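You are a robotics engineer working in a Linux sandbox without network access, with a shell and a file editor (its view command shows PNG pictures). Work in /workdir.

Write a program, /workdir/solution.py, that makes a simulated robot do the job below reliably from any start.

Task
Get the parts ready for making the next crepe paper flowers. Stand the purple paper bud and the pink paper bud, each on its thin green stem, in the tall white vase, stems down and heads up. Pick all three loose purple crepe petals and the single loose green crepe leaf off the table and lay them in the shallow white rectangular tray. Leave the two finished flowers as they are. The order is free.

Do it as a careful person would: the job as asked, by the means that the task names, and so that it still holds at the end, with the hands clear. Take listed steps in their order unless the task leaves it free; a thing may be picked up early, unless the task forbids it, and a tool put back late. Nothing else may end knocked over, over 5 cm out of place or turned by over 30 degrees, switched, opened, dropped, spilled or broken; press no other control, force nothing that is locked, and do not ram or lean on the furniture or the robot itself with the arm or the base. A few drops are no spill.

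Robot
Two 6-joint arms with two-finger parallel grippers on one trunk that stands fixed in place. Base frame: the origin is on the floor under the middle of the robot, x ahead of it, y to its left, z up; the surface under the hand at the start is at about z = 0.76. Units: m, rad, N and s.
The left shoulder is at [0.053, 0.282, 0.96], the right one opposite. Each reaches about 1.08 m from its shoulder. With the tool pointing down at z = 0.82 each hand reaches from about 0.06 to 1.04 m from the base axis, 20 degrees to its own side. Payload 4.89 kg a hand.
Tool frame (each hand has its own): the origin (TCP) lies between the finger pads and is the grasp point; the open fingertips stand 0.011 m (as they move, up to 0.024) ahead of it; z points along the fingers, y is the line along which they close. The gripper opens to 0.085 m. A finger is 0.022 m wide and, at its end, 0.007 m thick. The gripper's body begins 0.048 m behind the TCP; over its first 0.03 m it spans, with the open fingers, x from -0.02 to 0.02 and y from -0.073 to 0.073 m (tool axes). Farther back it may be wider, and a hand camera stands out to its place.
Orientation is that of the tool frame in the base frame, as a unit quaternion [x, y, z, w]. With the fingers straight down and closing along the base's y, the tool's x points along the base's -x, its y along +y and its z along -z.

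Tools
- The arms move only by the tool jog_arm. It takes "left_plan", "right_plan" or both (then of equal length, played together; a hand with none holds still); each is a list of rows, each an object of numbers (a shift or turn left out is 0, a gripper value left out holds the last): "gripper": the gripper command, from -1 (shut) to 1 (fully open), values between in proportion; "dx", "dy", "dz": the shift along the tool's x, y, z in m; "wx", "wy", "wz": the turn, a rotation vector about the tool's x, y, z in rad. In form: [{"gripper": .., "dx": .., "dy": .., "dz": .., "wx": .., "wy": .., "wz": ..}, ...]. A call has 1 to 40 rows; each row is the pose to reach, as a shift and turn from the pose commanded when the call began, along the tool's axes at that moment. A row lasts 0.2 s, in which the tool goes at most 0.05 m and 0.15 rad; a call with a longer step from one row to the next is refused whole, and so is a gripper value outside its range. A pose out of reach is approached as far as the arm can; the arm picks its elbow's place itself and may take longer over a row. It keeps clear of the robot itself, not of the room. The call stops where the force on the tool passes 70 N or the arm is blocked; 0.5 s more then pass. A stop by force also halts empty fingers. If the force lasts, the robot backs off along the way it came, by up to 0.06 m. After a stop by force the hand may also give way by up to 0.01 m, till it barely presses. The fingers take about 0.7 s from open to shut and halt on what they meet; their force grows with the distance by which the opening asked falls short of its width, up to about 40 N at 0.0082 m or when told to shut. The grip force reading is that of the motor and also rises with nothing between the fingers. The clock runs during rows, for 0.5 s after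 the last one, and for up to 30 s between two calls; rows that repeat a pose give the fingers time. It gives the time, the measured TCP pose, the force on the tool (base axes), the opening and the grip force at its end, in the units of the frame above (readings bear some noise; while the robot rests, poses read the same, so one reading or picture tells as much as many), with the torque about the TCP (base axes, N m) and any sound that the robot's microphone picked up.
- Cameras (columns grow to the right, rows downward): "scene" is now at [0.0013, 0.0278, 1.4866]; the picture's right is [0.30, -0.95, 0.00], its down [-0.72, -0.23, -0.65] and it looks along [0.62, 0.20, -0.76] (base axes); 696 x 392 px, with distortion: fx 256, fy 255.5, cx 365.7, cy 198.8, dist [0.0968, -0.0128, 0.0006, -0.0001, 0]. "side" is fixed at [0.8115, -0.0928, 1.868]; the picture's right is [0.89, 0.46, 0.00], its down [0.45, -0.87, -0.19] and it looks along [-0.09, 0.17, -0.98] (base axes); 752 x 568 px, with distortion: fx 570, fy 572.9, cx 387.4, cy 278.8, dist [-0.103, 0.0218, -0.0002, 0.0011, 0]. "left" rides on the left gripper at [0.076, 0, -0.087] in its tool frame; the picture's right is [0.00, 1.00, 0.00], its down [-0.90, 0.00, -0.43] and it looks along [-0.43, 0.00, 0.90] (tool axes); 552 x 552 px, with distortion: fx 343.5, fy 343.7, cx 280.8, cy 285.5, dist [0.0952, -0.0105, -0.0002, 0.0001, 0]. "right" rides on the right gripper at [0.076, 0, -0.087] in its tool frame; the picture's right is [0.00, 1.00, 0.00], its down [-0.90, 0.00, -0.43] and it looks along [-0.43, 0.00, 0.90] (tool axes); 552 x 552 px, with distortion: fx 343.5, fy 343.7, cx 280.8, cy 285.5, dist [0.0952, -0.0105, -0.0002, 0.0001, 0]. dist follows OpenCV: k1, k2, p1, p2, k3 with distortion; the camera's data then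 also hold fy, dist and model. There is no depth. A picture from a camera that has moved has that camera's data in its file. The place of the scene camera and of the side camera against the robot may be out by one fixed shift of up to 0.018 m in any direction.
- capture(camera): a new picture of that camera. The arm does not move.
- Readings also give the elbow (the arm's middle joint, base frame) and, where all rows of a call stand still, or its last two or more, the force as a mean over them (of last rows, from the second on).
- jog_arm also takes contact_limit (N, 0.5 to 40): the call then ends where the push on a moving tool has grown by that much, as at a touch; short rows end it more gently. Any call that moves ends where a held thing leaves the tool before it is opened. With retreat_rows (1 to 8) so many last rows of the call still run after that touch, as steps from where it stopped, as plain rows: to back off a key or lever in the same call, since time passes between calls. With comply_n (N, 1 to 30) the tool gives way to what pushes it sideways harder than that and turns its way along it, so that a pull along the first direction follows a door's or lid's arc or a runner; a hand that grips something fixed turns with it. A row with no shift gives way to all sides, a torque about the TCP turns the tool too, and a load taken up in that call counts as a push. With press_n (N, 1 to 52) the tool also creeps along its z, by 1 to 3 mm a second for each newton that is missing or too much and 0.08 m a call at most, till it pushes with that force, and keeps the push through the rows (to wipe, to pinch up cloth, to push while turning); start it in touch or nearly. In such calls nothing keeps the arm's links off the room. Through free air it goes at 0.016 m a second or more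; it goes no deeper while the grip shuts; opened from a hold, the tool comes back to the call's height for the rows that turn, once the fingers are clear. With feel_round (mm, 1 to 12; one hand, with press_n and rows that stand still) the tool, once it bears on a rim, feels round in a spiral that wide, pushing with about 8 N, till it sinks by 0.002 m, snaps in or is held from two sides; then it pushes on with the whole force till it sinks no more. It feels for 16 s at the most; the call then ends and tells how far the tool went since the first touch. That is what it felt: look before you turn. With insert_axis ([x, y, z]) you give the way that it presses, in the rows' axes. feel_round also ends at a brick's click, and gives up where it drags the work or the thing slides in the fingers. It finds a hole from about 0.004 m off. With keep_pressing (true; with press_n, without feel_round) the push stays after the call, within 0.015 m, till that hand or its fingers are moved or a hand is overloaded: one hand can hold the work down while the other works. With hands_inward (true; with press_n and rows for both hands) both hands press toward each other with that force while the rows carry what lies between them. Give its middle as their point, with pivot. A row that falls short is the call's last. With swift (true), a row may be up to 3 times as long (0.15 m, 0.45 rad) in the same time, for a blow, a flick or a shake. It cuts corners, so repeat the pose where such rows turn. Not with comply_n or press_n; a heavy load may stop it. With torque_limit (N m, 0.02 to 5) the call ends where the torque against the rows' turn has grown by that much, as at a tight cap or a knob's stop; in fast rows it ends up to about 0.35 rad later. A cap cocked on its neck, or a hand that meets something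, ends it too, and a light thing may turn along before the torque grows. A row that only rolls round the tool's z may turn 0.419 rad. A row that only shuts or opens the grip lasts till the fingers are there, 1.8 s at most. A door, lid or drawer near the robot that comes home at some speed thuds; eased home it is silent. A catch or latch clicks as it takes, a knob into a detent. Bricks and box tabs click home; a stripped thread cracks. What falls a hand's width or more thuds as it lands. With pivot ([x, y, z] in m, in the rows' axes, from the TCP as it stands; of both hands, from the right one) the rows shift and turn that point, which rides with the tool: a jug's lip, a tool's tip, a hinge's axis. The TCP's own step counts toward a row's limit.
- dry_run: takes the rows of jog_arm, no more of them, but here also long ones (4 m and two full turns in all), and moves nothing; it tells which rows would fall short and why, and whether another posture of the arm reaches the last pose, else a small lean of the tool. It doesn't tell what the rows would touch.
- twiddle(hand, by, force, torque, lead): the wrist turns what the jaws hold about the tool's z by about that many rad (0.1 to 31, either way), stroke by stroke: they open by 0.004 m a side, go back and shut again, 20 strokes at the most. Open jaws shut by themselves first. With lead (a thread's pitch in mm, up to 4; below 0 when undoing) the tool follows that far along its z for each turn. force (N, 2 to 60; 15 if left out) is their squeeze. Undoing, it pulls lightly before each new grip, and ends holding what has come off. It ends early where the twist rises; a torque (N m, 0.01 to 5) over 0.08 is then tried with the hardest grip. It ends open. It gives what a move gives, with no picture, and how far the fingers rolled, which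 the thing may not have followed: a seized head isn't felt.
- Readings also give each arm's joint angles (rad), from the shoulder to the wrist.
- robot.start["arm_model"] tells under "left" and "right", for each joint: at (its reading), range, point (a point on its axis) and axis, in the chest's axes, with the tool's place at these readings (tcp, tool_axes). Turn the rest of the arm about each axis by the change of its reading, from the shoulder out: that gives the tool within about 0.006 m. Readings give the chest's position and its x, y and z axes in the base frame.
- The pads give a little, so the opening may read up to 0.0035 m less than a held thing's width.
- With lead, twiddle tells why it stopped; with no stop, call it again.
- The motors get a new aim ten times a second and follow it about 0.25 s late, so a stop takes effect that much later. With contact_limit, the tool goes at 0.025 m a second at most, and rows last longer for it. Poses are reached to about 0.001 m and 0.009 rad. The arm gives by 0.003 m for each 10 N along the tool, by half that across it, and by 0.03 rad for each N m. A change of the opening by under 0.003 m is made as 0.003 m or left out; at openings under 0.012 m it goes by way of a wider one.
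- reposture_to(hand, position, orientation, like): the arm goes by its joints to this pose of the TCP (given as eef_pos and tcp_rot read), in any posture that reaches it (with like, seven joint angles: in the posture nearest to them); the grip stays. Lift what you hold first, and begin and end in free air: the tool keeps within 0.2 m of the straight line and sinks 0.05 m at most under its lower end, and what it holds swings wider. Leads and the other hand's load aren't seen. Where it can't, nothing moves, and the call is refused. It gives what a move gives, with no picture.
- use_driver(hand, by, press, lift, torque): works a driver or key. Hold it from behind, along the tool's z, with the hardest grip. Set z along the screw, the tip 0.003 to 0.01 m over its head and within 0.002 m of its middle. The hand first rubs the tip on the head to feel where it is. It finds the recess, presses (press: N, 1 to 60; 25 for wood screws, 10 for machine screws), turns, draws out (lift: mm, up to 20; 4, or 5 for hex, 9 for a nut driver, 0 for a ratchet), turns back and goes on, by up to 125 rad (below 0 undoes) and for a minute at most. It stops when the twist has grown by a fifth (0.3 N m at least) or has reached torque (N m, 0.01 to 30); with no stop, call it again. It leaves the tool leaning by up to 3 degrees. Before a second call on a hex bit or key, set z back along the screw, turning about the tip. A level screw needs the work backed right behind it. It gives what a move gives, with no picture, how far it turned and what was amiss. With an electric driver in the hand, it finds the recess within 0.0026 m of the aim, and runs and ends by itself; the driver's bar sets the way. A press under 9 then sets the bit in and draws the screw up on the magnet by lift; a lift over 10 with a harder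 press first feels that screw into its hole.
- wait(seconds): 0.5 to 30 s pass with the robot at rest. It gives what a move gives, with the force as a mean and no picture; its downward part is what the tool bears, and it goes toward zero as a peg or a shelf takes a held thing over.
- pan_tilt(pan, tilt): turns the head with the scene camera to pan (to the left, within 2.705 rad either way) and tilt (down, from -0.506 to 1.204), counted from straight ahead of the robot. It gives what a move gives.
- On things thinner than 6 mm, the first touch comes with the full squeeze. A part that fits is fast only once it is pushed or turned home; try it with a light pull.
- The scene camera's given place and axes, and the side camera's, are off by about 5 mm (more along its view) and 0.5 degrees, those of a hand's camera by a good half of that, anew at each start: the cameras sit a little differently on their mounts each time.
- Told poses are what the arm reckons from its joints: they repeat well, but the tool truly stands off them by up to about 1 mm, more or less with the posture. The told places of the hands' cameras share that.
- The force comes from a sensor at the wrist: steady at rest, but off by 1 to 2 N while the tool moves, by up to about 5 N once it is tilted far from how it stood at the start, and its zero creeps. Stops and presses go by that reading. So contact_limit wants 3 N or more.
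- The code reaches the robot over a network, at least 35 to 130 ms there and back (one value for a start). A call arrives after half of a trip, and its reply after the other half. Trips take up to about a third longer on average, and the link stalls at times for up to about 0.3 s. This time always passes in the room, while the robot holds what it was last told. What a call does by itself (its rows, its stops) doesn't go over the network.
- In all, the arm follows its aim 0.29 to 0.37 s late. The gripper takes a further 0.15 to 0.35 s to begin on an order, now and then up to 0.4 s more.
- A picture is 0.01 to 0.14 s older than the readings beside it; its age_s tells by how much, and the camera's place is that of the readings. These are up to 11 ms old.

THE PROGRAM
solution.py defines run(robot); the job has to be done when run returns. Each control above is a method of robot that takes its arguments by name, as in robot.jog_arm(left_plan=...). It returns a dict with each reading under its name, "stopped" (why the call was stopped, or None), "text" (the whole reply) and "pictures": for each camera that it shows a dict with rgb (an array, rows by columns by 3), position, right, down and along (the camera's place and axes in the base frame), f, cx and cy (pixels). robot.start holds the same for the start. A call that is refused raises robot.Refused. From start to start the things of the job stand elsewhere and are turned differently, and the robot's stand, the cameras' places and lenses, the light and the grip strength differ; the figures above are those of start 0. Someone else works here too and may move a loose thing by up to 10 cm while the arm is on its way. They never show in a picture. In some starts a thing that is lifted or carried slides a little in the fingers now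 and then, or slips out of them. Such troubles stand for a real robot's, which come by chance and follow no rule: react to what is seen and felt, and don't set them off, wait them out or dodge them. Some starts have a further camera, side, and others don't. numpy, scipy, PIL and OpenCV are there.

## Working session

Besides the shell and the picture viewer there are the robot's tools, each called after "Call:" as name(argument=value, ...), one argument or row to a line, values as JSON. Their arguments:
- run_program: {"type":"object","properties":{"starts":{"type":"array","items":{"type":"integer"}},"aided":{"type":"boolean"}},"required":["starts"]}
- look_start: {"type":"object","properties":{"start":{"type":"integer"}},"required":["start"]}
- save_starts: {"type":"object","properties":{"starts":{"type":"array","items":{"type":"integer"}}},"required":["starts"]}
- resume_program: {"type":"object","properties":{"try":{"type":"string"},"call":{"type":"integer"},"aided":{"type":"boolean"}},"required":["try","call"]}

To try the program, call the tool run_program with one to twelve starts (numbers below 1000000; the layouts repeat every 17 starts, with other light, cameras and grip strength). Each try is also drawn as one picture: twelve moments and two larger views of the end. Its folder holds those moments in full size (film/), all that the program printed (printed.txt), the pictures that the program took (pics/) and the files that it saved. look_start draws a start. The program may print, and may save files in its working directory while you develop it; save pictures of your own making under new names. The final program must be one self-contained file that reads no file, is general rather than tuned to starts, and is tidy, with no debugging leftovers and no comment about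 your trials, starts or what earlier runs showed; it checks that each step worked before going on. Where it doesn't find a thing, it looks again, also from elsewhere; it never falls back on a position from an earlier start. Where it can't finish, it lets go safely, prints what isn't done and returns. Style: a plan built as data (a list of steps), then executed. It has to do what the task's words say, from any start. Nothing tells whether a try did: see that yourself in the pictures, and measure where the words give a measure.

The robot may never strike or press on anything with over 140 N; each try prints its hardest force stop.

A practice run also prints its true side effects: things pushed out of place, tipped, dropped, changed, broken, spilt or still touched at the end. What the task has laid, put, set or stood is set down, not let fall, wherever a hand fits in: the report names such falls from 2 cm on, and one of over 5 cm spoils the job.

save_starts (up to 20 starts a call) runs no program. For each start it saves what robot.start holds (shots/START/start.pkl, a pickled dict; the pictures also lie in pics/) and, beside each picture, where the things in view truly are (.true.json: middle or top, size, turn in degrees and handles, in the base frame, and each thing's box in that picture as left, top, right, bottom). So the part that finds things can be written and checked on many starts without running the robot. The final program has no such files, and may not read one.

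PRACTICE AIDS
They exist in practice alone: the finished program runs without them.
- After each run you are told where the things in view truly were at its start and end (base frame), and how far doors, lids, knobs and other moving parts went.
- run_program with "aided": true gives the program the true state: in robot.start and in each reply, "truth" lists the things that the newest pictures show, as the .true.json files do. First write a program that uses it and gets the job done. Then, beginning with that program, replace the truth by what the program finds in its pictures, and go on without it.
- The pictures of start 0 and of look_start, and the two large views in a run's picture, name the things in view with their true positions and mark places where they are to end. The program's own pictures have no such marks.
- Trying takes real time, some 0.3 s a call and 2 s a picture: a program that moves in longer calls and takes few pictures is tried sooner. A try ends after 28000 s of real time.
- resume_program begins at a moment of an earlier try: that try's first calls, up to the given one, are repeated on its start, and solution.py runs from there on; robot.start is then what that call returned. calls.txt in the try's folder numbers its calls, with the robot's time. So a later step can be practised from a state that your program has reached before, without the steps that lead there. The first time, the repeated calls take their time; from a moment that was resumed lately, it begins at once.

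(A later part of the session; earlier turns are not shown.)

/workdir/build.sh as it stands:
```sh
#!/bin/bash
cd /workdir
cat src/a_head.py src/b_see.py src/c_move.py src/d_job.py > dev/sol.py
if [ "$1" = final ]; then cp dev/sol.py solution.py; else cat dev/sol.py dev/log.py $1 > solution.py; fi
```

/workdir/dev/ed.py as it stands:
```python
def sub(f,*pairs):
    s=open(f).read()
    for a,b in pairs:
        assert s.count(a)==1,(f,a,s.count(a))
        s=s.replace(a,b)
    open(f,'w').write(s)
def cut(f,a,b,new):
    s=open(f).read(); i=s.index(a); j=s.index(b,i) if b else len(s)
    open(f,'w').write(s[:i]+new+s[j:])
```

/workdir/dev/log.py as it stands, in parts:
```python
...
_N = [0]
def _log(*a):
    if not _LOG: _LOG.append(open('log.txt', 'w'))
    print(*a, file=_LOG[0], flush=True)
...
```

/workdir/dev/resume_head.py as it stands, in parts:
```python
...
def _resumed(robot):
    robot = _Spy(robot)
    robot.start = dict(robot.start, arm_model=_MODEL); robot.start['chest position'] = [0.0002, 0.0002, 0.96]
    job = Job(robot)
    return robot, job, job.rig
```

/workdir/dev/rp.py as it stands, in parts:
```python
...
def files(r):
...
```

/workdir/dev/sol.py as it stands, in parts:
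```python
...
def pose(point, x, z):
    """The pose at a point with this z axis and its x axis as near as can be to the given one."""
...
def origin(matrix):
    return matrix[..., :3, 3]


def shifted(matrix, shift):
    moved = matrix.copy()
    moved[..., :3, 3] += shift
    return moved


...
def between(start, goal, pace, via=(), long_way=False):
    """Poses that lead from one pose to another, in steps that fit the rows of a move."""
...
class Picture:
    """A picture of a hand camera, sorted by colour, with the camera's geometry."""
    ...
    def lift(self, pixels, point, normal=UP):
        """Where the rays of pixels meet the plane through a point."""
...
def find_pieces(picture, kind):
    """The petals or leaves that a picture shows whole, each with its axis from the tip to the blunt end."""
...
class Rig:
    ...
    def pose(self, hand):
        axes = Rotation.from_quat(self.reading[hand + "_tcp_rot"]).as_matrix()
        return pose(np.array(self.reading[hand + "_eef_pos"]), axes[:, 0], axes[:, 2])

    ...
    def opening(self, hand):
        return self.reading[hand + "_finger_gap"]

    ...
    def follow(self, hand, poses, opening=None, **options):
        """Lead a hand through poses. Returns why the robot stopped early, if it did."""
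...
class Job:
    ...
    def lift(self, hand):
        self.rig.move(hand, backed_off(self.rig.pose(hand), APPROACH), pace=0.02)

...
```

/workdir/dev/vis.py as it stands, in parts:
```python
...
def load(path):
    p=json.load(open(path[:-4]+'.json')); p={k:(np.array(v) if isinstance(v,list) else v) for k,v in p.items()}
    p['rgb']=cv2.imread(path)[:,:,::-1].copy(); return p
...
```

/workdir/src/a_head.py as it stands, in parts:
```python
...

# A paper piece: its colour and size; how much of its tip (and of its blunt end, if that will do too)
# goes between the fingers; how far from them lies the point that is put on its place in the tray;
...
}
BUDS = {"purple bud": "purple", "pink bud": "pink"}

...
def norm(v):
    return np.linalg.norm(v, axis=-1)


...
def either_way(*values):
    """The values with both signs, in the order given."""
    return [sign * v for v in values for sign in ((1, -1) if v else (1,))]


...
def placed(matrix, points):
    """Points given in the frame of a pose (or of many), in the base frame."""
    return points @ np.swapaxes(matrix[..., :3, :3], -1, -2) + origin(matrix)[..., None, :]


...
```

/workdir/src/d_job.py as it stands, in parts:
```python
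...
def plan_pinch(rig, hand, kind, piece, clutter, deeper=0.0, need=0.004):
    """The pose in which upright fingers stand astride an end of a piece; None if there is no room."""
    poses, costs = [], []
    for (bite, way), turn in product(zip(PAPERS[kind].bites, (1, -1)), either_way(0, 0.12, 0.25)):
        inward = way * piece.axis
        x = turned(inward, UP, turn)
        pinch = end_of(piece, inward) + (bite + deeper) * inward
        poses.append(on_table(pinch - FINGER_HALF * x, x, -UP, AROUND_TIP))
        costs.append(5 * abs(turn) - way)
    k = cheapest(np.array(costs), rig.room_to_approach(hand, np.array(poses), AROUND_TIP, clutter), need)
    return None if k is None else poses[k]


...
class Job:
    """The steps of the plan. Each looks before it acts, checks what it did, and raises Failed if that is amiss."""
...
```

```bash
cd /workdir; grep -h MANY runs/021*/log.txt | sort
```

```text
MANY A leaf 1.1 0.7 / 0.7 / 0.7 / 1.1 1.1 1.1 1.1 1.1 1.1 / 1.1 1.1 1.1 1.1 1.1 1.1 / 0.7 /
MANY A leaf 2.0 1.2 1.2 1.2 1.2 1.2 / 1.2 1.2 1.2 1.2 1.2 1.2 / 1.2 1.2 1.2 1.2 1.2 1.2 / 1.2 1.2 1.2 1.2 1.2 1.2 / 1.2 1.2 1.2 1.2 1.2 1.2 / 1.2 1.2 1.2 1.2 1.2 1.2 /
MANY A petal 1.2 0.0 / 0.8 / 0.8 / 0.8 / 0.8 / 0.8 /
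MANY A petal 1.2 0.0 / 1.2 0.8 / 0.8 / 0.8 / 0.8 / 0.8 /
MANY A petal 1.2 SNAG#82:and): the force on the tool changed snag
MANY A petal 1.4 0.4 / 0.7 / 0.7 / 0.7 / 0.7 / 0.7 /
MANY A petal 1.5 0.0 / 1.1 1.1 1.1 1.1 1.1 1.1 / 1.5 1.5 1.5 1.5 1.5 1.5 / 1.5 1.5 1.5 1.5 1.5 1.5 / 1.1 1.1 1.5 1.5 1.5 1.5 / 1.1 1.1 1.1 1.1 1.1 1.1 /
MANY A petal 1.5 0.8 / 1.1 0.4 / 0.4 / 1.1 0.8 / 0.4 / 0.8 /
MANY B leaf 1.2 1.2 1.2 1.2 1.2 1.2 / 1.2 1.2 1.2 1.2 1.2 1.2 / 1.2 1.2 1.2 1.2 1.2 1.2 / 1.2 1.2 1.2 1.2 1.2 1.2 / 1.6 1.6 1.6 1.6 1.6 SNAG#269:and): the force on the tool changed snag
MANY B leaf 1.5 1.1 1.1 1.1 1.1 1.1 / 1.1 1.1 1.1 1.1 1.1 1.1 / 1.1 SNAG#160:and): the force on the tool changed snag
MANY B leaf 1.5 1.1 1.1 1.1 1.1 1.1 / SNAG#299:and): the force on the tool changed snag
MANY B leaf 1.6 1.2 1.2 1.2 SNAG#105:and): the force on the tool changed snag
MANY B petal 
MANY B petal 1.1 0.0 / 0.7 / 0.4 / 0.4 / 0.4 / 0.4 /
MANY B petal 1.1 0.0 / 1.1 1.1 1.1 0.8 / 1.1 1.1 1.1 0.8 / 1.1 1.1 1.1 1.1 0.8 / 1.1 0.8 / 0.8 /
MANY B petal 1.1 0.0 / SNAG#28:nd): the force on the tool changed  snag
MANY B petal 1.2 0.8 / 1.2 0.8 / 0.8 / 0.8 / 0.4 / 0.4 /
MANY B petal 1.6 0.8 / 1.2 0.8 / 1.2 1.2 1.2 1.2 1.2 1.2 / the petal is no longer where it was
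```

```bash
cd /workdir; for d in runs/021*; do for c in $(grep -o "SNAG#[0-9]*" $d/log.txt | cut -d'#' -f2); do echo $d; grep -B3 -A3 "^   #$c " $d/log.txt | grep "^   #" | cut -c1-175; done; done
```

```text
runs/021_start179
   #26 left 4 rows  t 39.1 [0.714, -0.0002, 0.7986] gap 0.0357 F [0.1, -0.2, -0.3] 
   #27 left 6 rows {'contact_limit': 3} t 40.9 [0.7138, -0.0004, 0.7831] gap 0.0361 F [0.3, -0.2, 0.5] stopped in row 6 (left hand): the force on the tool changed by as much a
   #28 left 5 rows {'contact_limit': 10} t 42.2 [0.7137, -0.0002, 0.7844] gap 0.0008 F [0.3, -0.1, -0.1] stopped in row 1 (left hand): the force on the tool changed by as much
   #29 left 1 rows  t 43.7 [0.7137, -0.0002, 0.7844] gap 0.0198 F [0.2, -0.9, -0.3] 
runs/021_start179
   #157 right 5 rows {'contact_limit': 10} t 264.7 [0.5653, -0.4071, 0.8005] gap 0.0011 F [-0.1, 0.0, -0.1] 
   #158 right 6 rows {'contact_limit': 3} t 266.6 [0.5647, -0.4083, 0.7841] gap 0.0011 F [0.4, 0.5, 1.4] stopped in row 6 (right hand): the force on the tool changed by as muc
   #159 right 1 rows {'press_n': 3} t 268.0 [0.5647, -0.4082, 0.7841] gap 0.0365 F [-0.2, 0.4, 0.6] 
   #160 right 5 rows {'contact_limit': 10} t 269.2 [0.5647, -0.4083, 0.7842] gap 0.0011 F [0.4, 0.5, 0.7] stopped in row 1 (right hand): the force on the tool changed by as mu
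   #161 right 1 rows  t 270.5 [0.5647, -0.4082, 0.7843] gap 0.0205 F [0.0, 0.2, 0.8] 
runs/021_start180
   #297 right 4 rows  t 512.6 [0.6187, -0.2464, 0.7983] gap 0.0365 F [0.6, -0.2, -0.1] 
   #298 right 6 rows {'contact_limit': 3} t 514.4 [0.6185, -0.2466, 0.7829] gap 0.0365 F [0.7, 0.7, 0.8] stopped in row 6 (right hand): the force on the tool changed by as muc
   #299 right 5 rows {'contact_limit': 10} t 516.1 [0.6185, -0.2463, 0.784] gap 0.0011 F [0.1, 0.8, 0.0] stopped in row 1 (right hand): the force on the tool changed by as muc
   #300 right 1 rows  t 517.6 [0.6186, -0.2463, 0.784] gap 0.0201 F [0.7, 0.8, -0.4] 
runs/021_start182
   #266 right 5 rows {'contact_limit': 10} t 485.7 [0.6678, -0.3041, 0.8023] gap 0.0016 F [1.0, -0.3, 0.0] 
   #267 right 6 rows {'contact_limit': 3} t 487.6 [0.6688, -0.3041, 0.7844] gap 0.0016 F [0.2, -0.6, 2.1] stopped in row 6 (right hand): the force on the tool changed by as mu
   #268 right 1 rows {'press_n': 3} t 489.2 [0.6688, -0.3041, 0.7844] gap 0.0363 F [0.6, -0.1, 0.5] 
   #269 right 5 rows {'contact_limit': 10} t 490.4 [0.6688, -0.3041, 0.7845] gap 0.0016 F [0.5, 0.1, 0.5] stopped in row 1 (right hand): the force on the tool changed by as mu
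   #270 right 1 rows  t 492.1 [0.6688, -0.3041, 0.7845] gap 0.0203 F [0.3, -0.2, 0.3] 
runs/021_start186
   #79 right 6 rows {'contact_limit': 3} t 158.9 [0.7104, -0.0791, 0.784] gap 0.0012 F [-0.4, 1.0, 1.8] stopped in row 6 (right hand): the force on the tool changed by as much
   #80 right 1 rows {'press_n': 3} t 160.3 [0.7102, -0.0791, 0.7841] gap 0.0364 F [-0.2, 0.5, 0.3] 
   #81 right 2 rows {'press_n': 4} t 162.4 [0.7105, -0.0791, 0.7838] gap 0.0 F [-0.7, 0.0, 4.7] 
   #82 right 5 rows {'contact_limit': 10} t 163.3 [0.7103, -0.0793, 0.7839] gap 0.0 F [-0.3, -0.2, 1.0] stopped in row 1 (right hand): the force on the tool changed by as much
   #83 right 1 rows  t 164.8 [0.7104, -0.0793, 0.7841] gap 0.02 F [0.2, 0.5, 0.4] 
runs/021_start186
   #102 right 5 rows {'contact_limit': 10} t 202.1 [0.5244, -0.3569, 0.8021] gap 0.0012 F [0.3, 0.4, -0.1] 
   #103 right 6 rows {'contact_limit': 3} t 204.0 [0.5241, -0.3569, 0.7839] gap 0.0012 F [0.2, 0.5, 1.0] stopped in row 6 (right hand): the force on the tool changed by as muc
   #104 right 1 rows {'press_n': 3} t 205.5 [0.524, -0.3569, 0.7838] gap 0.036 F [0.3, 0.7, 0.4] 
   #105 right 5 rows {'contact_limit': 10} t 206.8 [0.5241, -0.357, 0.7839] gap 0.0012 F [0.2, 0.4, 0.3] stopped in row 1 (right hand): the force on the tool changed by as muc
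   #106 right 1 rows  t 208.2 [0.524, -0.3569, 0.784] gap 0.02 F [0.0, 0.3, 0.4] 
```

```bash
cd /workdir; grep -l "force on the tool passed\|force limit\|70 N" runs/*/log.txt | head; grep -h "stopped in row" runs/01*/log.txt | sed 's/.*hand): //' | cut -c1-60 | sort | uniq -c
```

```text
runs/016_start0/log.txt
runs/016_start5/log.txt
    362 the force on the tool changed by as much as was asked; the c
      1 the force on the tool passed its limit at 70 N (the readings
      1 the force on the tool passed its limit at 81 N (the readings
      1 the force on the tool passed its limit at 98 N (the readings
      1 the force on the tool passed its limit at 99 N (the readings
      7 the held thing left the tool; the commanded pose is now the 
```

```bash
cd /workdir; for s in 0 5; do echo == $s; grep -v "truth" runs/016_start$s/log.txt | grep -B5 -A4 "passed its limit" | grep "^   #\|pinch\|land" | cut -c1-170; grep -v truth runs/016_start$s/log.txt | awk '/passed its limit/{f=1} f' | grep "pinch\|FAILED\|attempt\|next_loose Piece" | cut -c1-130 | head -24; done
```

```text
== 0
   #103 left 4 rows  t 158.8 [0.7658, 0.0249, 0.7993] gap 0.0364 F [-0.8, 0.1, 0.4] 
   #104 left 6 rows {'contact_limit': 3} t 160.8 [0.7657, 0.0233, 0.7828] gap 0.0364 F [-0.1, 0.1, 1.6] stopped in row 6 (left hand): the force on the tool changed by as 
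   #105 capture left
   #106 left 2 rows {'press_n': 4} t 163.1 [0.7659, 0.0252, 0.7838] gap 0.0 F [-1.3, 4.5, 4.5] 
   #107 left 6 rows  t 164.7 [0.7655, 0.0255, 0.7862] gap 0.0 F [7.0, -3.1, -3.3] stopped in row 4 (left hand): the force on the tool passed its limit at 99 N (the readin
   #108 left 6 rows  t 166.4 [0.7655, 0.0256, 0.7864] gap 0.0 F [5.8, -1.1, -4.6] stopped in row 4 (left hand): the force on the tool passed its limit at 98 N (the readin
   #109 left 3 rows  t 167.9 [0.7671, 0.0248, 0.8803] gap 0.0853 F [-0.3, -0.2, 0.4] 
   #110 left 14 rows  t 171.5 [0.7028, -0.0361, 1.0441] gap 0.0853 F [-0.1, -0.2, 0.5] 
   #111 capture left
   #115 left 4 rows  t 179.0 [0.7647, 0.0256, 0.7986] gap 0.036 F [-0.6, 0.1, 0.3] 
   #116 left 6 rows {'contact_limit': 3} t 180.9 [0.7635, 0.0251, 0.7829] gap 0.036 F [-0.5, 0.2, 0.8] stopped in row 6 (left hand): the force on the tool changed by as m
   #117 capture left
   #118 left 2 rows {'press_n': 4} t 183.0 [0.7634, 0.0249, 0.7838] gap 0.0008 F [-0.6, -0.5, 2.8] 
   #119 left 6 rows  t 184.5 [0.7629, 0.0257, 0.8054] gap 0.0 F [1.2, 0.0, 4.5] stopped in row 5 (left hand): the force on the tool passed its limit at 81 N (the readings
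   #120 left 6 rows  t 186.4 [0.7599, 0.025, 0.9012] gap 0.0 F [-0.4, -0.3, 0.2] 
   #121 left 5 rows  t 188.3 [0.7634, -0.0092, 0.9607] gap 0.0853 F [-0.1, -0.2, 0.4] 
   #122 capture left
== 5
   #160 right 1 rows  t 217.9 [0.6061, -0.1778, 1.0433] gap 0.0851 F [-0.3, -1.0, -0.2] 
   #161 capture right
   #162 right 4 rows  t 219.7 [0.6293, -0.1965, 1.0002] gap 0.0851 F [-0.1, -0.6, -0.1] 
   #163 right 3 rows  t 221.1 [0.6291, -0.197, 0.9165] gap 0.0851 F [-1.3, -1.9, 2.2] stopped in row 3 (right hand): the force on the tool passed its limit at 70 N (the r
   #164 right 2 rows  t 222.3 [0.629, -0.1968, 0.9995] gap 0.0851 F [-0.2, -0.5, -0.8] 
   #165 right 4 rows  t 223.9 [0.6051, -0.1765, 1.0435] gap 0.0851 F [0.1, -1.1, -0.7] 
   #166 capture right
```

```bash
cd /workdir; cat > dev/x_snag.py <<'E'

def run(robot):
    robot, job, rig = _resumed(robot)
    h = 'right'
    def go(tag, shift, limit):
        a = rig.pose(h)
        s = rig.follow(h, between(a, shifted(a, np.array(shift)), 0.002), contact_limit=limit)
        print(tag, 'went', (1000 * (origin(rig.pose(h)) - origin(a))).round(1), 'gap', rig.opening(h), 'F', rig.reading[h + '_contact_force'], 'STOP' if s else '')
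        return s
    for tag, shift in (('y', [0, 0.025, 0]), ('-x', [-0.03, 0, 0]), ('y', [0, 0.025, 0])):
        go(tag, shift, 25)
        if not go('up', [0, 0, 0.015], 8): break
    job.lift(h)
    print([(t['centre'], t['lies_open']) for t in robot.capture(camera=h)['truth'] if t['name'] == 'crepe petal'], origin(rig.pose(h)))
E
cat dev/resume_head.py dev/x_snag.py > /tmp/x.py; ./build.sh /tmp/x.py
```

```text
(no output)
```

Call:
resume_program(
  try="018_start182",
  call=90,
  aided=true,
)

```text
start 182: the program crashed; ended at 173 s after 7 calls; force stops 0; side effects: none; picture: runs/022_start182/film.png
truly, at the start (base frame, m): paper bud middle [0.884, 0.076, 0.767], turned -88.0 degrees; tall vase middle [0.68, -0.151, 0.855], turned 149.0 degrees; paper bud middle [0.925, 0.081, 0.767], turned -91.0 degrees; crepe petal middle [0.837, -0.264, 0.761], its own corners [[0.824, -0.239, 0.762], [0.818, -0.279, 0.762], [0.853, -0.283, 0.762], [0.855, -0.242, 0.762]], 100% lying open; petal tray middle [0.427, 0.141, 0.771], turned 22.0 degrees; crepe petal middle [0.667, -0.018, 0.761], its own corners [[0.641, -0.03, 0.762], [0.681, -0.039, 0.762], [0.687, -0.003, 0.762], [0.646, 0.002, 0.761]], 100% lying open; crepe petal middle [0.763, 0.106, 0.761], its own corners [[0.741, 0.088, 0.762], [0.781, 0.089, 0.762], [0.778, 0.125, 0.762], [0.738, 0.12, 0.761]], 100% lying open; crepe leaf middle [0.6, -0.3, 0.762], its own corners [[0.557, -0.314, 0.76], [0.631, -0.314, 0.76], [0.63, -0.286, 0.766], [0.556, -0.29, 0.766]], 100% lying open
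truly, at the end (base frame, m): paper bud middle [0.884, 0.076, 0.767], turned -88.0 degrees; tall vase middle [0.68, -0.151, 0.855], turned 149.0 degrees; paper bud middle [0.925, 0.081, 0.767], turned -91.0 degrees; crepe petal middle [0.837, -0.264, 0.761], its own corners [[0.824, -0.239, 0.762], [0.818, -0.279, 0.762], [0.853, -0.283, 0.762], [0.855, -0.242, 0.762]], 100% lying open; petal tray middle [0.427, 0.14, 0.771], turned 22.0 degrees; crepe petal middle [0.659, -0.018, 0.78], its own corners [[0.635, -0.021, 0.787], [0.668, -0.02, 0.762], [0.668, -0.016, 0.762], [0.637, -0.009, 0.787]], 34% lying open; crepe petal middle [0.392, 0.129, 0.774], its own corners [[0.373, 0.147, 0.768], [0.387, 0.109, 0.767], [0.408, 0.114, 0.768], [0.399, 0.154, 0.768]], 86% lying open; crepe leaf middle [0.419, 0.139, 0.769], its own corners [[0.399, 0.099, 0.769], [0.448, 0.154, 0.774], [0.43, 0.171, 0.767], [0.381, 0.115, 0.765]], 100% lying open; ball tool middle [0.975, 0.078, 0.765], turned -86.0 degrees; pink paper flower middle [1.025, -0.311, 0.792], turned -90.0 degrees; florist wire middle [0.76, 0.353, 0.761]; crumpled paper scrap middle [1.067, -0.132, 0.772], turned 10.0 degrees; florist wire middle [0.76, 0.374, 0.761]; magenta paper flower middle [1.006, -0.374, 0.793], turned -90.0 degrees; scrap dish middle [1.085, -0.14, 0.78], turned -90.0 degrees; florist wire middle [0.76, 0.395, 0.761]
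truly, parts that move: glue gun switch turns from -12 (shut) to 12 (open) degrees: -12 at the start, -12 to -12 on the way, -12 at the end; glue gun trigger turns from 0 (shut) to 18 (open) degrees: -0 at the start, -0 to -0 on the way, -0 at the end; pliers handle turns from 0 (shut) to 24 (open) degrees: 12 at the start, 12 to 12 on the way, 12 at the end
y went [0.3 0.6 0.2] gap 0.0012 F [-0.5, -4.7, 3.5] STOP
up went [-0.2 -0.5  0.8] gap 0.0012 F [0.1, -3.3, -0.2] STOP
-x went [-28.7   4.8   1.7] gap 0.0016 F [2.6, 5.5, 2.2] 
up went [-1.2 -0.6  2.3] gap 0.0016 F [1.1, 2.4, 0.3] STOP
y went [ 0.4  2.4 -0.9] gap 0.0016 F [0.8, -0.5, 0.7] STOP
up went [-0.6  0.1  5.6] gap 0.0016 F [0.1, -1.1, 0.5] STOP
Traceback (most recent call last):
  File "solution.py", line 1550, in run
    job.lift(h)
    ~~~~~~~~^^^
  File "solution.py", line 1481, in g
    r = f(*a, **k)
  File "solution.py", line 1125, in lift
    self.rig.move(hand, backed_off(self.rig.pose(hand), APPROACH), pace=0.02)
    ~~~~~~~~~~~~~^^^^^^^^^^^^^^^^^^^^^^^^^^^^^^^^^^^^^^^^^^^^^^^^^^^^^^^^^^^^
  File "solution.py", line 761, in move
    self.pass_through(hand, between(self.pose(hand), goal, pace), opening, **options)
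    ~~~~~~~~~~~~~~~~~^^^^^^^^^^^^^^^^^^^^^^^^^^^^^^^^^^^^^^^^^^^^^^^^^^^^^^^^^^^^^^^^
  File "solution.py", line 757, in pass_through
    raise Failed(f"the {hand} hand did not get to its place ({stopped or 'it fell short'})")
<run_path>.Failed: the right hand did not get to its place (stopped in row 5 (right hand): the held thing left the tool; the commanded pose is now the measured one)
```

```bash
cd /workdir; sed -n 1,45p dev/x_end.py | cut -c1-170; for d in runs/01[1-6]_*; do if grep -q "HELD\|lost" $d/printed.txt 2>/dev/null; then echo == $d; cut -c1-170 $d/printed.txt | head -9; fi; done | head -90
```

```text
# ---- experiment: end pinches
def run(robot):
    import random
    robot = _Spy(robot)
    job = Job(robot); rig = job.rig
    job.survey()
    def state(hand, tag, near, kind):
        T = [t for t in robot.capture(camera=hand)['truth'] if t['name'] == 'crepe ' + kind]
        t = min(T, key=lambda t: norm(np.array(t['centre']) - near))
        inv = np.linalg.inv(rig.pose(hand)); c = np.array(t['own_corners'])
        loc = placed(inv, np.array([t['centre']]))[0]
        return f"{tag}#{_N[0]} c{(loc*1000).round().astype(int)} open {t['lies_open']} top {t['top_z']}"
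    petals = sorted(job.scene.loose['petal'], key=lambda p: -p.middle[1])[:2]
    modes = ['a8base', 'a14base', 'a14tip', 'b25base', 'b25tip', 'b32base']
    random.shuffle(modes)
    for kind, piece, mode in zip(['petal', 'petal', 'leaf'], petals + job.scene.loose['leaf'][:1], modes):
        hand = min(HANDS, key=lambda hand: span(piece.middle - rig.arms[hand].base))
        rig.park(OTHER[hand])
        out = [f'{kind} {mode}']
        try:
            piece, clutter = job.look_closer(hand, kind, piece)
            al = (piece.outline - piece.middle) @ piece.axis; ac = (piece.outline - piece.middle) @ np.cross(UP, piece.axis)
            w = [np.ptp(ac[s * al > piece.length / 2 - 0.004]) for s in (1, -1)]
            s = 1 if (w[0] > w[1]) == mode.endswith('base') else -1
            axis = s * piece.axis
            end = at_height(piece.outline[s * al > piece.length / 2 - 0.004].mean(axis=0), TABLE) + 0.0015 * axis
            n = int(''.join(c for c in mode if c.isdigit())) / 1000
            if mode[0] == 'a': spot, x, opening = end - n * axis, axis, 0.05
            else: spot, x, opening = end - (n / 2 - 0.003) * axis, np.cross(UP, axis), n
            poses = np.array([on_table(spot, sg * x, -UP, opening) for sg in (1, -1)])
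            tool = poses[cheapest(rig.twist(hand, poses), rig.room_to_approach(hand, poses, opening, clutter), -0.005)]
            rig.travel(hand, backed_off(tool, APPROACH), opening)
            closer = job.find_again(rig.see(hand), kind, piece, 0.012)
            if closer is not None: tool = shifted(tool, closer.middle - piece.middle)
            job.land(hand, tool)
            rig.set_jaws(hand, 0.0, stages=2, press_n=4)
            out.append(f"w {np.round(w,3)} F {rig.reading[hand+'_contact_force'][2]} gap {rig.opening(hand)}")
            low = rig.pose(hand)
            try:
                job.lift(hand); high = rig.pose(hand)
                out.append(state(hand, 'lifted', origin(high), kind))
                rig.move(hand, shifted(high, 0.1 * UP), pace=0.04); rig.move(hand, high, pace=0.04)
                out.append(state(hand, 'shaken', origin(high), kind))
== runs/016_start0
petal 6,9 | d0.2 | down#37 c[37  0 22] o1.0 | gap 0.008 | lost | laid o0.91
petal 6,7 | d5.2 | down#53 c[44  0 13] o0.91 | gap 0.0076 | lost | laid o0.86
petal 6,5 | d6.0 | down#69 c[45  1 13] o0.86 | gap 0.0041 | lost | laid o0.87
petal -4,0 | d-0.0 | down#85 c[47  1 22] o1.0 | gap 0.0013 | HELD#90 c[44 -5  9] o0.63 | laid o0.87
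petal -4,0 | d3.0 | down#105 c[50  2 13] o0.87 | gap 0.0 | the left hand did not get to its place (stopped in row 4 (le | Failed('the left hand did not get to its place (
petal -2,0 | d6.2 | down#117 c[48 -1 13] o0.86 | gap 0.0008 | the left hand did not get to its place (stopped in row 5 (le | laid o0.81
leaf 2,0 | down#132 c[75  1 21] o1.0 | gap 0.0013 | HELD#137 c[73  1  7] o0.41 | laid o1.0
leaf 6,0 | down#153 c[73  1 21] o1.0 | gap 0.0015 | HELD#158 c[70 -5 10] o1.0 | laid o1.0
== runs/016_start11
petal -4,0 | d0.2 | down#37 c[49  1 22] o1.0 | gap 0.0013 | HELD#42 c[47 -3 14] o0.99 | laid o1.0
petal -4,0 | d2.2 | down#57 c[49  1 19] o1.0 | gap 0.0016 | HELD#62 c[49 -1 16] o0.94 | laid o1.0
petal -2,0 | d1.8 | down#77 c[48  2 17] o1.0 | gap 0.0013 | HELD#82 c[48 -2 14] o0.82 | laid o0.98
petal 6,9 | d0.6 | down#99 c[38  0 22] o1.0 | gap 0.0079 | lost | laid o0.88
petal 6,7 | d3.0 | down#119 c[43  1 13] o0.88 | gap 0.0052 | lost | laid o0.59
petal 6,5 | Failed('the petal is no longer where it was')
leaf 2,0 | down#141 c[79 -1 21] o1.0 | gap 0.0004 | HELD#146 c[79  3 22] o0.76 | laid o1.0
leaf 6,0 | down#165 c[71 -3 22] o1.0 | gap 0.0013 | HELD#170 c[70 -2 12] o0.95 | laid o1.0
== runs/016_start12
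petal 2,6 | d1.1 | down#37 c[43  0 22] o1.0 | gap 0.0044 | HELD#42 c[ 7  0 58] o0.16 | laid o0.37
petal 2,6 | Failed('the petal is no longer where it was')
petal 2,4 | Failed('the petal is no longer where it was')
petal -6,0 | d-1.0 | down#63 c[48  0 21] o1.0 | gap 0.0 | lost | laid o1.0
petal -3,0 | d0.8 | down#83 c[48 -1 18] o1.0 | gap 0.0011 | HELD#88 c[45  0  8] o0.45 | laid o0.69
petal -3,0 | d5.9 | down#107 c[53 -1 10] o0.69 | gap 0.0 | HELD#112 c[51 -3 11] o0.56 | laid o0.69
leaf 2,0 | down#131 c[77 -1 20] o1.0 | gap 0.0011 | HELD#136 c[77 -7 23] o0.72 | laid o1.0
leaf 6,0 | down#155 c[73  0 20] o1.0 | gap 0.0019 | HELD#160 c[71  7  7] o0.97 | laid o1.0
== runs/016_start2
petal -4,0 | d0.7 | down#37 c[51 -1 22] o1.0 | gap 0.0 | lost | laid o1.0
petal -4,0 | d1.9 | down#53 c[52  0 22] o1.0 | gap 0.001 | HELD#58 c[51 -1 23] o0.96 | laid o1.0
petal -2,0 | d3.7 | down#73 c[51 -1 19] o1.0 | gap 0.0 | HELD#78 c[50  1 20] o1.0 | laid o1.0
petal 6,9 | d0.0 | down#95 c[36  0 22] o1.0 | gap 0.0056 | HELD#100 c[11  3 50] o0.17 | laid o0.43
petal 6,7 | Failed('the petal is no longer where it was')
petal 6,5 | Failed('the petal is no longer where it was')
leaf 2,0 | down#121 c[76 -1 21] o1.0 | gap 0.0018 | HELD#126 c[76 -4 19] o0.54 | laid o1.0
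leaf 6,0 | down#145 c[72 -2 21] o1.0 | gap 0.0018 | HELD#150 c[ 69 -16  13] o1.0 | laid o1.0
== runs/016_start5
petal -4,0 | d-0.7 | down#38 c[48  0 21] o1.0 | gap 0.0015 | HELD#43 c[45 -8  9] o0.91 | laid o1.0
petal -4,0 | d2.9 | down#59 c[50  0 18] o1.0 | gap 0.0 | HELD#64 c[50 -3 20] o0.96 | laid o1.0
petal -2,0 | d2.8 | down#80 c[49  0 18] o1.0 | gap 0.0004 | HELD#85 c[48 -2 19] o0.93 | laid o1.0
petal 6,9 | d-0.0 | down#102 c[38 -1 21] o1.0 | gap 0.0078 | HELD#107 c[14  1 53] o0.23 | laid o0.83
petal 6,7 | d5.4 | down#126 c[45 -1 12] o0.83 | gap 0.0078 | lost | laid o0.78
petal 6,5 | d7.9 | down#146 c[46 -1 11] o0.78 | gap 0.0056 | lost | laid o0.79
leaf 2,0 | Failed('the right hand did not get to its place (stopped in row 3 (right hand): the force on the tool passed its limit at 70 N (the readings are from after the
leaf 6,0 | down#173 c[75  1 22] o1.0 | gap 0.0011 | HELD#178 c[75 -5 23] o0.74 | laid o1.0
== runs/016_start7
petal 2,6 | d1.2 | down#38 c[42 -1 22] o1.0 | gap 0.0056 | HELD#43 c[ 5  5 58] o0.18 | laid o0.62
petal 2,6 | d5.4 | down#58 c[46 -2 12] o0.62 | gap 0.0064 | lost | laid o0.62
petal 2,4 | d6.5 | down#74 c[47 -3 12] o0.62 | gap 0.0032 | lost | laid o0.64
petal 6,9 | d1.8 | down#91 c[37 -1 22] o1.0 | gap 0.0092 | lost | laid o0.84
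petal 6,7 | d0.8 | down#111 c[38  0 18] o0.84 | gap 0.0075 | lost | laid o0.73
petal 6,5 | d1.2 | down#131 c[39 -1 18] o0.73 | gap 0.004 | HELD#136 c[40  2 19] o0.52 | laid o0.54
leaf 2,0 | down#156 c[77  1 21] o1.0 | gap 0.0012 | HELD#161 c[77 -6 22] o0.73 | laid o1.0
leaf 6,0 | down#180 c[71  1 19] o1.0 | gap 0.0016 | HELD#185 c[70  6  8] o0.96 | laid o0.98
```

```bash
cd /workdir; grep -h "^petal a[0-9]*\(base\|tip\)" runs/*/printed.txt | sort | cut -c1-220; python - <<'E'
import sys; sys.path[:0]=['/workdir','/workdir/dev']
import numpy as np, rp, json, cv2
import sol as S
F=rp.files('/workdir/runs/018_start182')
d=json.load(open(F[87][0].replace('.png','.json'))); d['rgb']=cv2.imread(F[87][0])[...,::-1]
p=S.Picture(d,0.036,np.zeros((0,4)))
for piece in S.find_pieces(p,'petal'):
    al=(piece.outline-piece.middle)@piece.axis; ac=(piece.outline-piece.middle)@np.cross(S.UP,piece.axis)
    print([(round(1000*s),round(1000*np.ptp(ac[abs(al-al.min()-s)<0.0006]),1)) for s in np.arange(0.001,0.088,0.004) if (abs(al-al.min()-s)<0.0006).any()])
E
```

```text
petal a0tip | w [0.007 0.013] F 3.3 gap 0.0013 | lifted#18 c[42  0  7] open 0.62 top 0.904 | shaken#21 c[42  0  7] open 0.6 top 0.904 | laid#28 c[ 31   1 200] open 0.86 top 0.777
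petal a0tip | w [0.007 0.014] F 4.8 gap 0.0019 | lifted#19 c[40  3  6] open 0.55 top 0.907 | shaken#22 c[39  3  7] open 0.55 top 0.906 | laid#29 c[ 29   6 199] open 0.82 top 0.778
petal a0tip | w [0.013 0.007] F 3.4 gap 0.0015 | lifted#37 c[37 -4  5] open 0.51 top 0.908 | shaken#40 c[38 -4  6] open 0.49 top 0.908 | laid#47 c[ 25  -8 196] open 0.76 top 0.785
petal a0tip | w [0.013 0.007] F 3.6 gap 0.0013 | lifted#40 c[45 -6  7] open 0.77 top 0.901 | shaken#43 c[45 -6  8] open 0.76 top 0.902 | laid#52 c[ 28  -6 205] open 1.0 top 0.771
petal a0tip | w [0.013 0.007] F 5.0 gap 0.0011 | lifted#40 c[36 -4  5] open 0.51 top 0.908 | shaken#43 c[36 -4  5] open 0.5 top 0.908 | laid#52 c[ 32  -3 200] open 0.81 top 0.784
petal a0tip | w [0.013 0.007] F 5.3 gap 0.0021 | lifted#39 c[36 -2  6] open 0.42 top 0.908 | shaken#42 c[36 -2  6] open 0.4 top 0.909 | laid#51 c[ 32  -1 198] open 0.7 top 0.787
petal a14base | w [0.007 0.013] F 2.7 gap 0.0016 | lifted#18 c[-28   1   9] open 0.31 top 0.887 | shaken#21 c[-28   1   9] open 0.34 top 0.888 | laid#28 c[ 28   6 195] open 0.5 top 0.784
petal a14tip | w [0.007 0.014] F 3.1 gap 0.0021 | lifted#18 c[33  6 14] open 0.64 top 0.886 | shaken#21 c[32  7 14] open 0.67 top 0.886 | laid#28 c[ 33   5 201] open 0.79 top 0.779
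petal a14tip | w [0.013 0.007] F 5.1 gap 0.002 | lifted#39 c[28  2  7] open 0.49 top 0.901 | shaken#42 c[28  1  7] open 0.47 top 0.902 | laid#51 c[ 28   1 202] open 0.8 top 0.777
petal a3tip | w [0.007 0.014] F 4.7 gap 0.0015 | lifted#18 c[37 -2  8] open 0.47 top 0.901 | shaken#21 c[37 -1  8] open 0.47 top 0.901 | laid#28 c[ 21  -8 196] open 0.7 top 0.78
petal a3tip | w [0.012 0.007] F 5.1 gap 0.0015 | lifted#40 c[36 -2  6] open 0.4 top 0.909 | shaken#43 c[37 -2  5] open 0.4 top 0.909 | laid#52 c[ 28  -9 197] open 0.65 top 0.787
petal a3tip | w [0.013 0.007] F 3.3 gap 0.002 | lifted#38 c[35 -2  6] open 0.39 top 0.909 | shaken#41 c[36  0  7] open 0.37 top 0.909 | laid#50 c[ 29   1 196] open 0.64 top 0.781
petal a6tip | IndexError('index 2 is out of bounds for axis 0 with size 1')
petal a6tip | w [0.013 0.007] F 3.7 gap 0.002 | lifted#39 c[32 -2  6] open 0.4 top 0.908 | shaken#42 c[32 -2  7] open 0.4 top 0.908 | laid#51 c[ 27  -2 196] open 0.66 top 0.781
petal a8base | w [0.007 0.014] F 5.2 gap 0.0015 | lifted#19 c[-35   0   5] open 0.4 top 0.907 | shaken#22 c[-36   1   5] open 0.39 top 0.907 | laid#29 c[ 21   6 195] open 0.62 top 0.783
petal a8base | w [0.014 0.006] F 3.3 gap 0.002 | lifted#37 c[-35   0   7] open 0.39 top 0.904 | shaken#40 c[-35   1   7] open 0.4 top 0.903 | laid#48 c[ 26   6 195] open 0.59 top 0.783
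petal a9tip | w [0.007 0.012] F 4.6 gap 0.0015 | lifted#18 c[31 -2  6] open 0.34 top 0.906 | shaken#21 c[31 -3  7] open 0.34 top 0.906 | laid#28 c[ 30   1 196] open 0.6 top 0.782
petal a9tip | w [0.007 0.013] F 3.1 gap 0.0016 | lifted#18 c[32 -1  8] open 0.38 top 0.901 | shaken#21 c[31 -1  9] open 0.39 top 0.902 | laid#28 c[ 27  -1 196] open 0.6 top 0.782
petal a9tip | w [0.007 0.013] F 4.9 gap 0.0015 | lifted#18 c[29 -1  8] open 0.33 top 0.903 | shaken#21 c[28 -1  8] open 0.33 top 0.904 | laid#28 c[ 31   4 195] open 0.56 top 0.789
petal a9tip | w [0.007 0.013] F 5.2 gap 0.0016 | lifted#19 c[38 -2  8] open 0.53 top 0.901 | shaken#22 c[37 -1  9] open 0.53 top 0.901 | laid#29 c[ 30  -7 198] open 0.76 top 0.779
petal a9tip | w [0.007 0.015] F 3.1 gap 0.0021 | lifted#18 c[34 -1  6] open 0.38 top 0.909 | shaken#21 c[35 -1  7] open 0.39 top 0.909 | laid#28 c[ 31  -3 196] open 0.66 top 0.781
[(1, np.float64(4.5)), (5, np.float64(9.6)), (9, np.float64(14.6)), (13, np.float64(20.2)), (17, np.float64(25.6)), (21, np.float64(31.0)), (25, np.float64(35.0)), (29, np.float64(39.0)), (33, np.float64(41.6)), (37, np.float64(43.1)), (41, np.float64(44.4)), (45, np.float64(44.6)), (49, np.float64(44.2)), (53, np.float64(42.6)), (57, np.float64(39.9)), (61, np.float64(37.2)), (65, np.float64(33.5)), (69, np.float64(29.3)), (73, np.float64(24.6)), (77, np.float64(20.5)), (81, np.float64(15.5)), (85, np.float64(12.2))]
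```

```bash
cd /workdir; cat dev/ed.py; python - <<'E'
import sys; sys.path.insert(0,'dev')
from ed import *
cut('src/a_head.py', '# A paper piece: its colour', 'BUDS = {', '''# A paper piece: its colour and size; the ends to pinch, the better one first, each with how much of it
# goes between the fingers; how far from them lies the point that is put on its place in the tray;
# and these places: the shifts along the tray, and the turns against the tray that fit there.
Paper = namedtuple("Paper", "colour length width area bites middle shifts turns")
TIP, FOOT = 1, -1
PAPERS = {
    "petal": Paper("purple", 0.088, 0.047, 0.0027, {FOOT: 0.005, TIP: 0.0095},
                   0.042, (-0.036, 0.036, 0.0), (1.57, 1.3, 1.84, 1.0, 2.14)),
    "leaf": Paper("green", 0.160, 0.038, 0.0040, {TIP: 0.024, FOOT: 0.018},
                  0.064, (0.0,), (0.58, -0.58)),
}
''')
sub('src/d_job.py', ('''    for (bite, way), turn in product(zip(PAPERS[kind].bites, (1, -1)), either_way(0, 0.12, 0.25)):
        inward = way * piece.axis
''', '''    for (rank, (end, bite)), turn in product(enumerate(PAPERS[kind].bites.items()), either_way(0, 0.12, 0.25)):
        inward = end * piece.axis
'''), ('costs.append(5 * abs(turn) - way)', 'costs.append(5 * abs(turn) + 2 * rank)'))
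E
grep -n "BUDS = " -B14 src/a_head.py | head -30
cat > dev/x_foot.py <<'E'

import random
PLAN = PLAN[1:4]
_p = Job.pinch
def _pinch(self, hand, kind):
    rig = self.rig
    z0 = rig.pose(hand)
    try: _p(self, hand, kind)
    finally:
        near = origin(rig.pose(hand))
        T = [t for t in rig.robot.capture(camera=hand)['truth'] if t['name'] == 'crepe ' + kind]
        t = min(T, key=lambda t: norm(np.array(t['centre']) - near))
        loc = placed(np.linalg.inv(rig.pose(hand)), np.array([t['centre']]))[0]
        _log('FOOT', _B, f"#{_N[0]} at{origin(z0)[:2].round(3)} x{z0[:2,0].round(1)} c{(loc*1000).round().astype(int)} o{t['lies_open']} g{rig.opening(hand)*1000:.1f}")
Job.pinch = _pinch
_B = PAPERS['petal'].bites[FOOT] = random.SystemRandom().choice([0.003, 0.005])
Job.left_to_do = lambda self, failed: []
E
./build.sh dev/x_foot.py
```

```text
def sub(f,*pairs):
    s=open(f).read()
    for a,b in pairs:
        assert s.count(a)==1,(f,a,s.count(a))
        s=s.replace(a,b)
    open(f,'w').write(s)
def cut(f,a,b,new):
    s=open(f).read(); i=s.index(a); j=s.index(b,i) if b else len(s)
    open(f,'w').write(s[:i]+new+s[j:])
45-STEM_RADIUS, HEAD_RADIUS = 0.0022, 0.0125
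46-MOVED_AT_MOST = 0.12
47-
48-# A paper piece: its colour and size; the ends to pinch, the better one first, each with how much of it
49-# goes between the fingers; how far from them lies the point that is put on its place in the tray;
50-# and these places: the shifts along the tray, and the turns against the tray that fit there.
51-Paper = namedtuple("Paper", "colour length width area bites middle shifts turns")
52-TIP, FOOT = 1, -1
53-PAPERS = {
54-    "petal": Paper("purple", 0.088, 0.047, 0.0027, {FOOT: 0.005, TIP: 0.0095},
55-                   0.042, (-0.036, 0.036, 0.0), (1.57, 1.3, 1.84, 1.0, 2.14)),
56-    "leaf": Paper("green", 0.160, 0.038, 0.0040, {TIP: 0.024, FOOT: 0.018},
57-                  0.064, (0.0,), (0.58, -0.58)),
58-}
59:BUDS = {"purple bud": "purple", "pink bud": "pink"}
```

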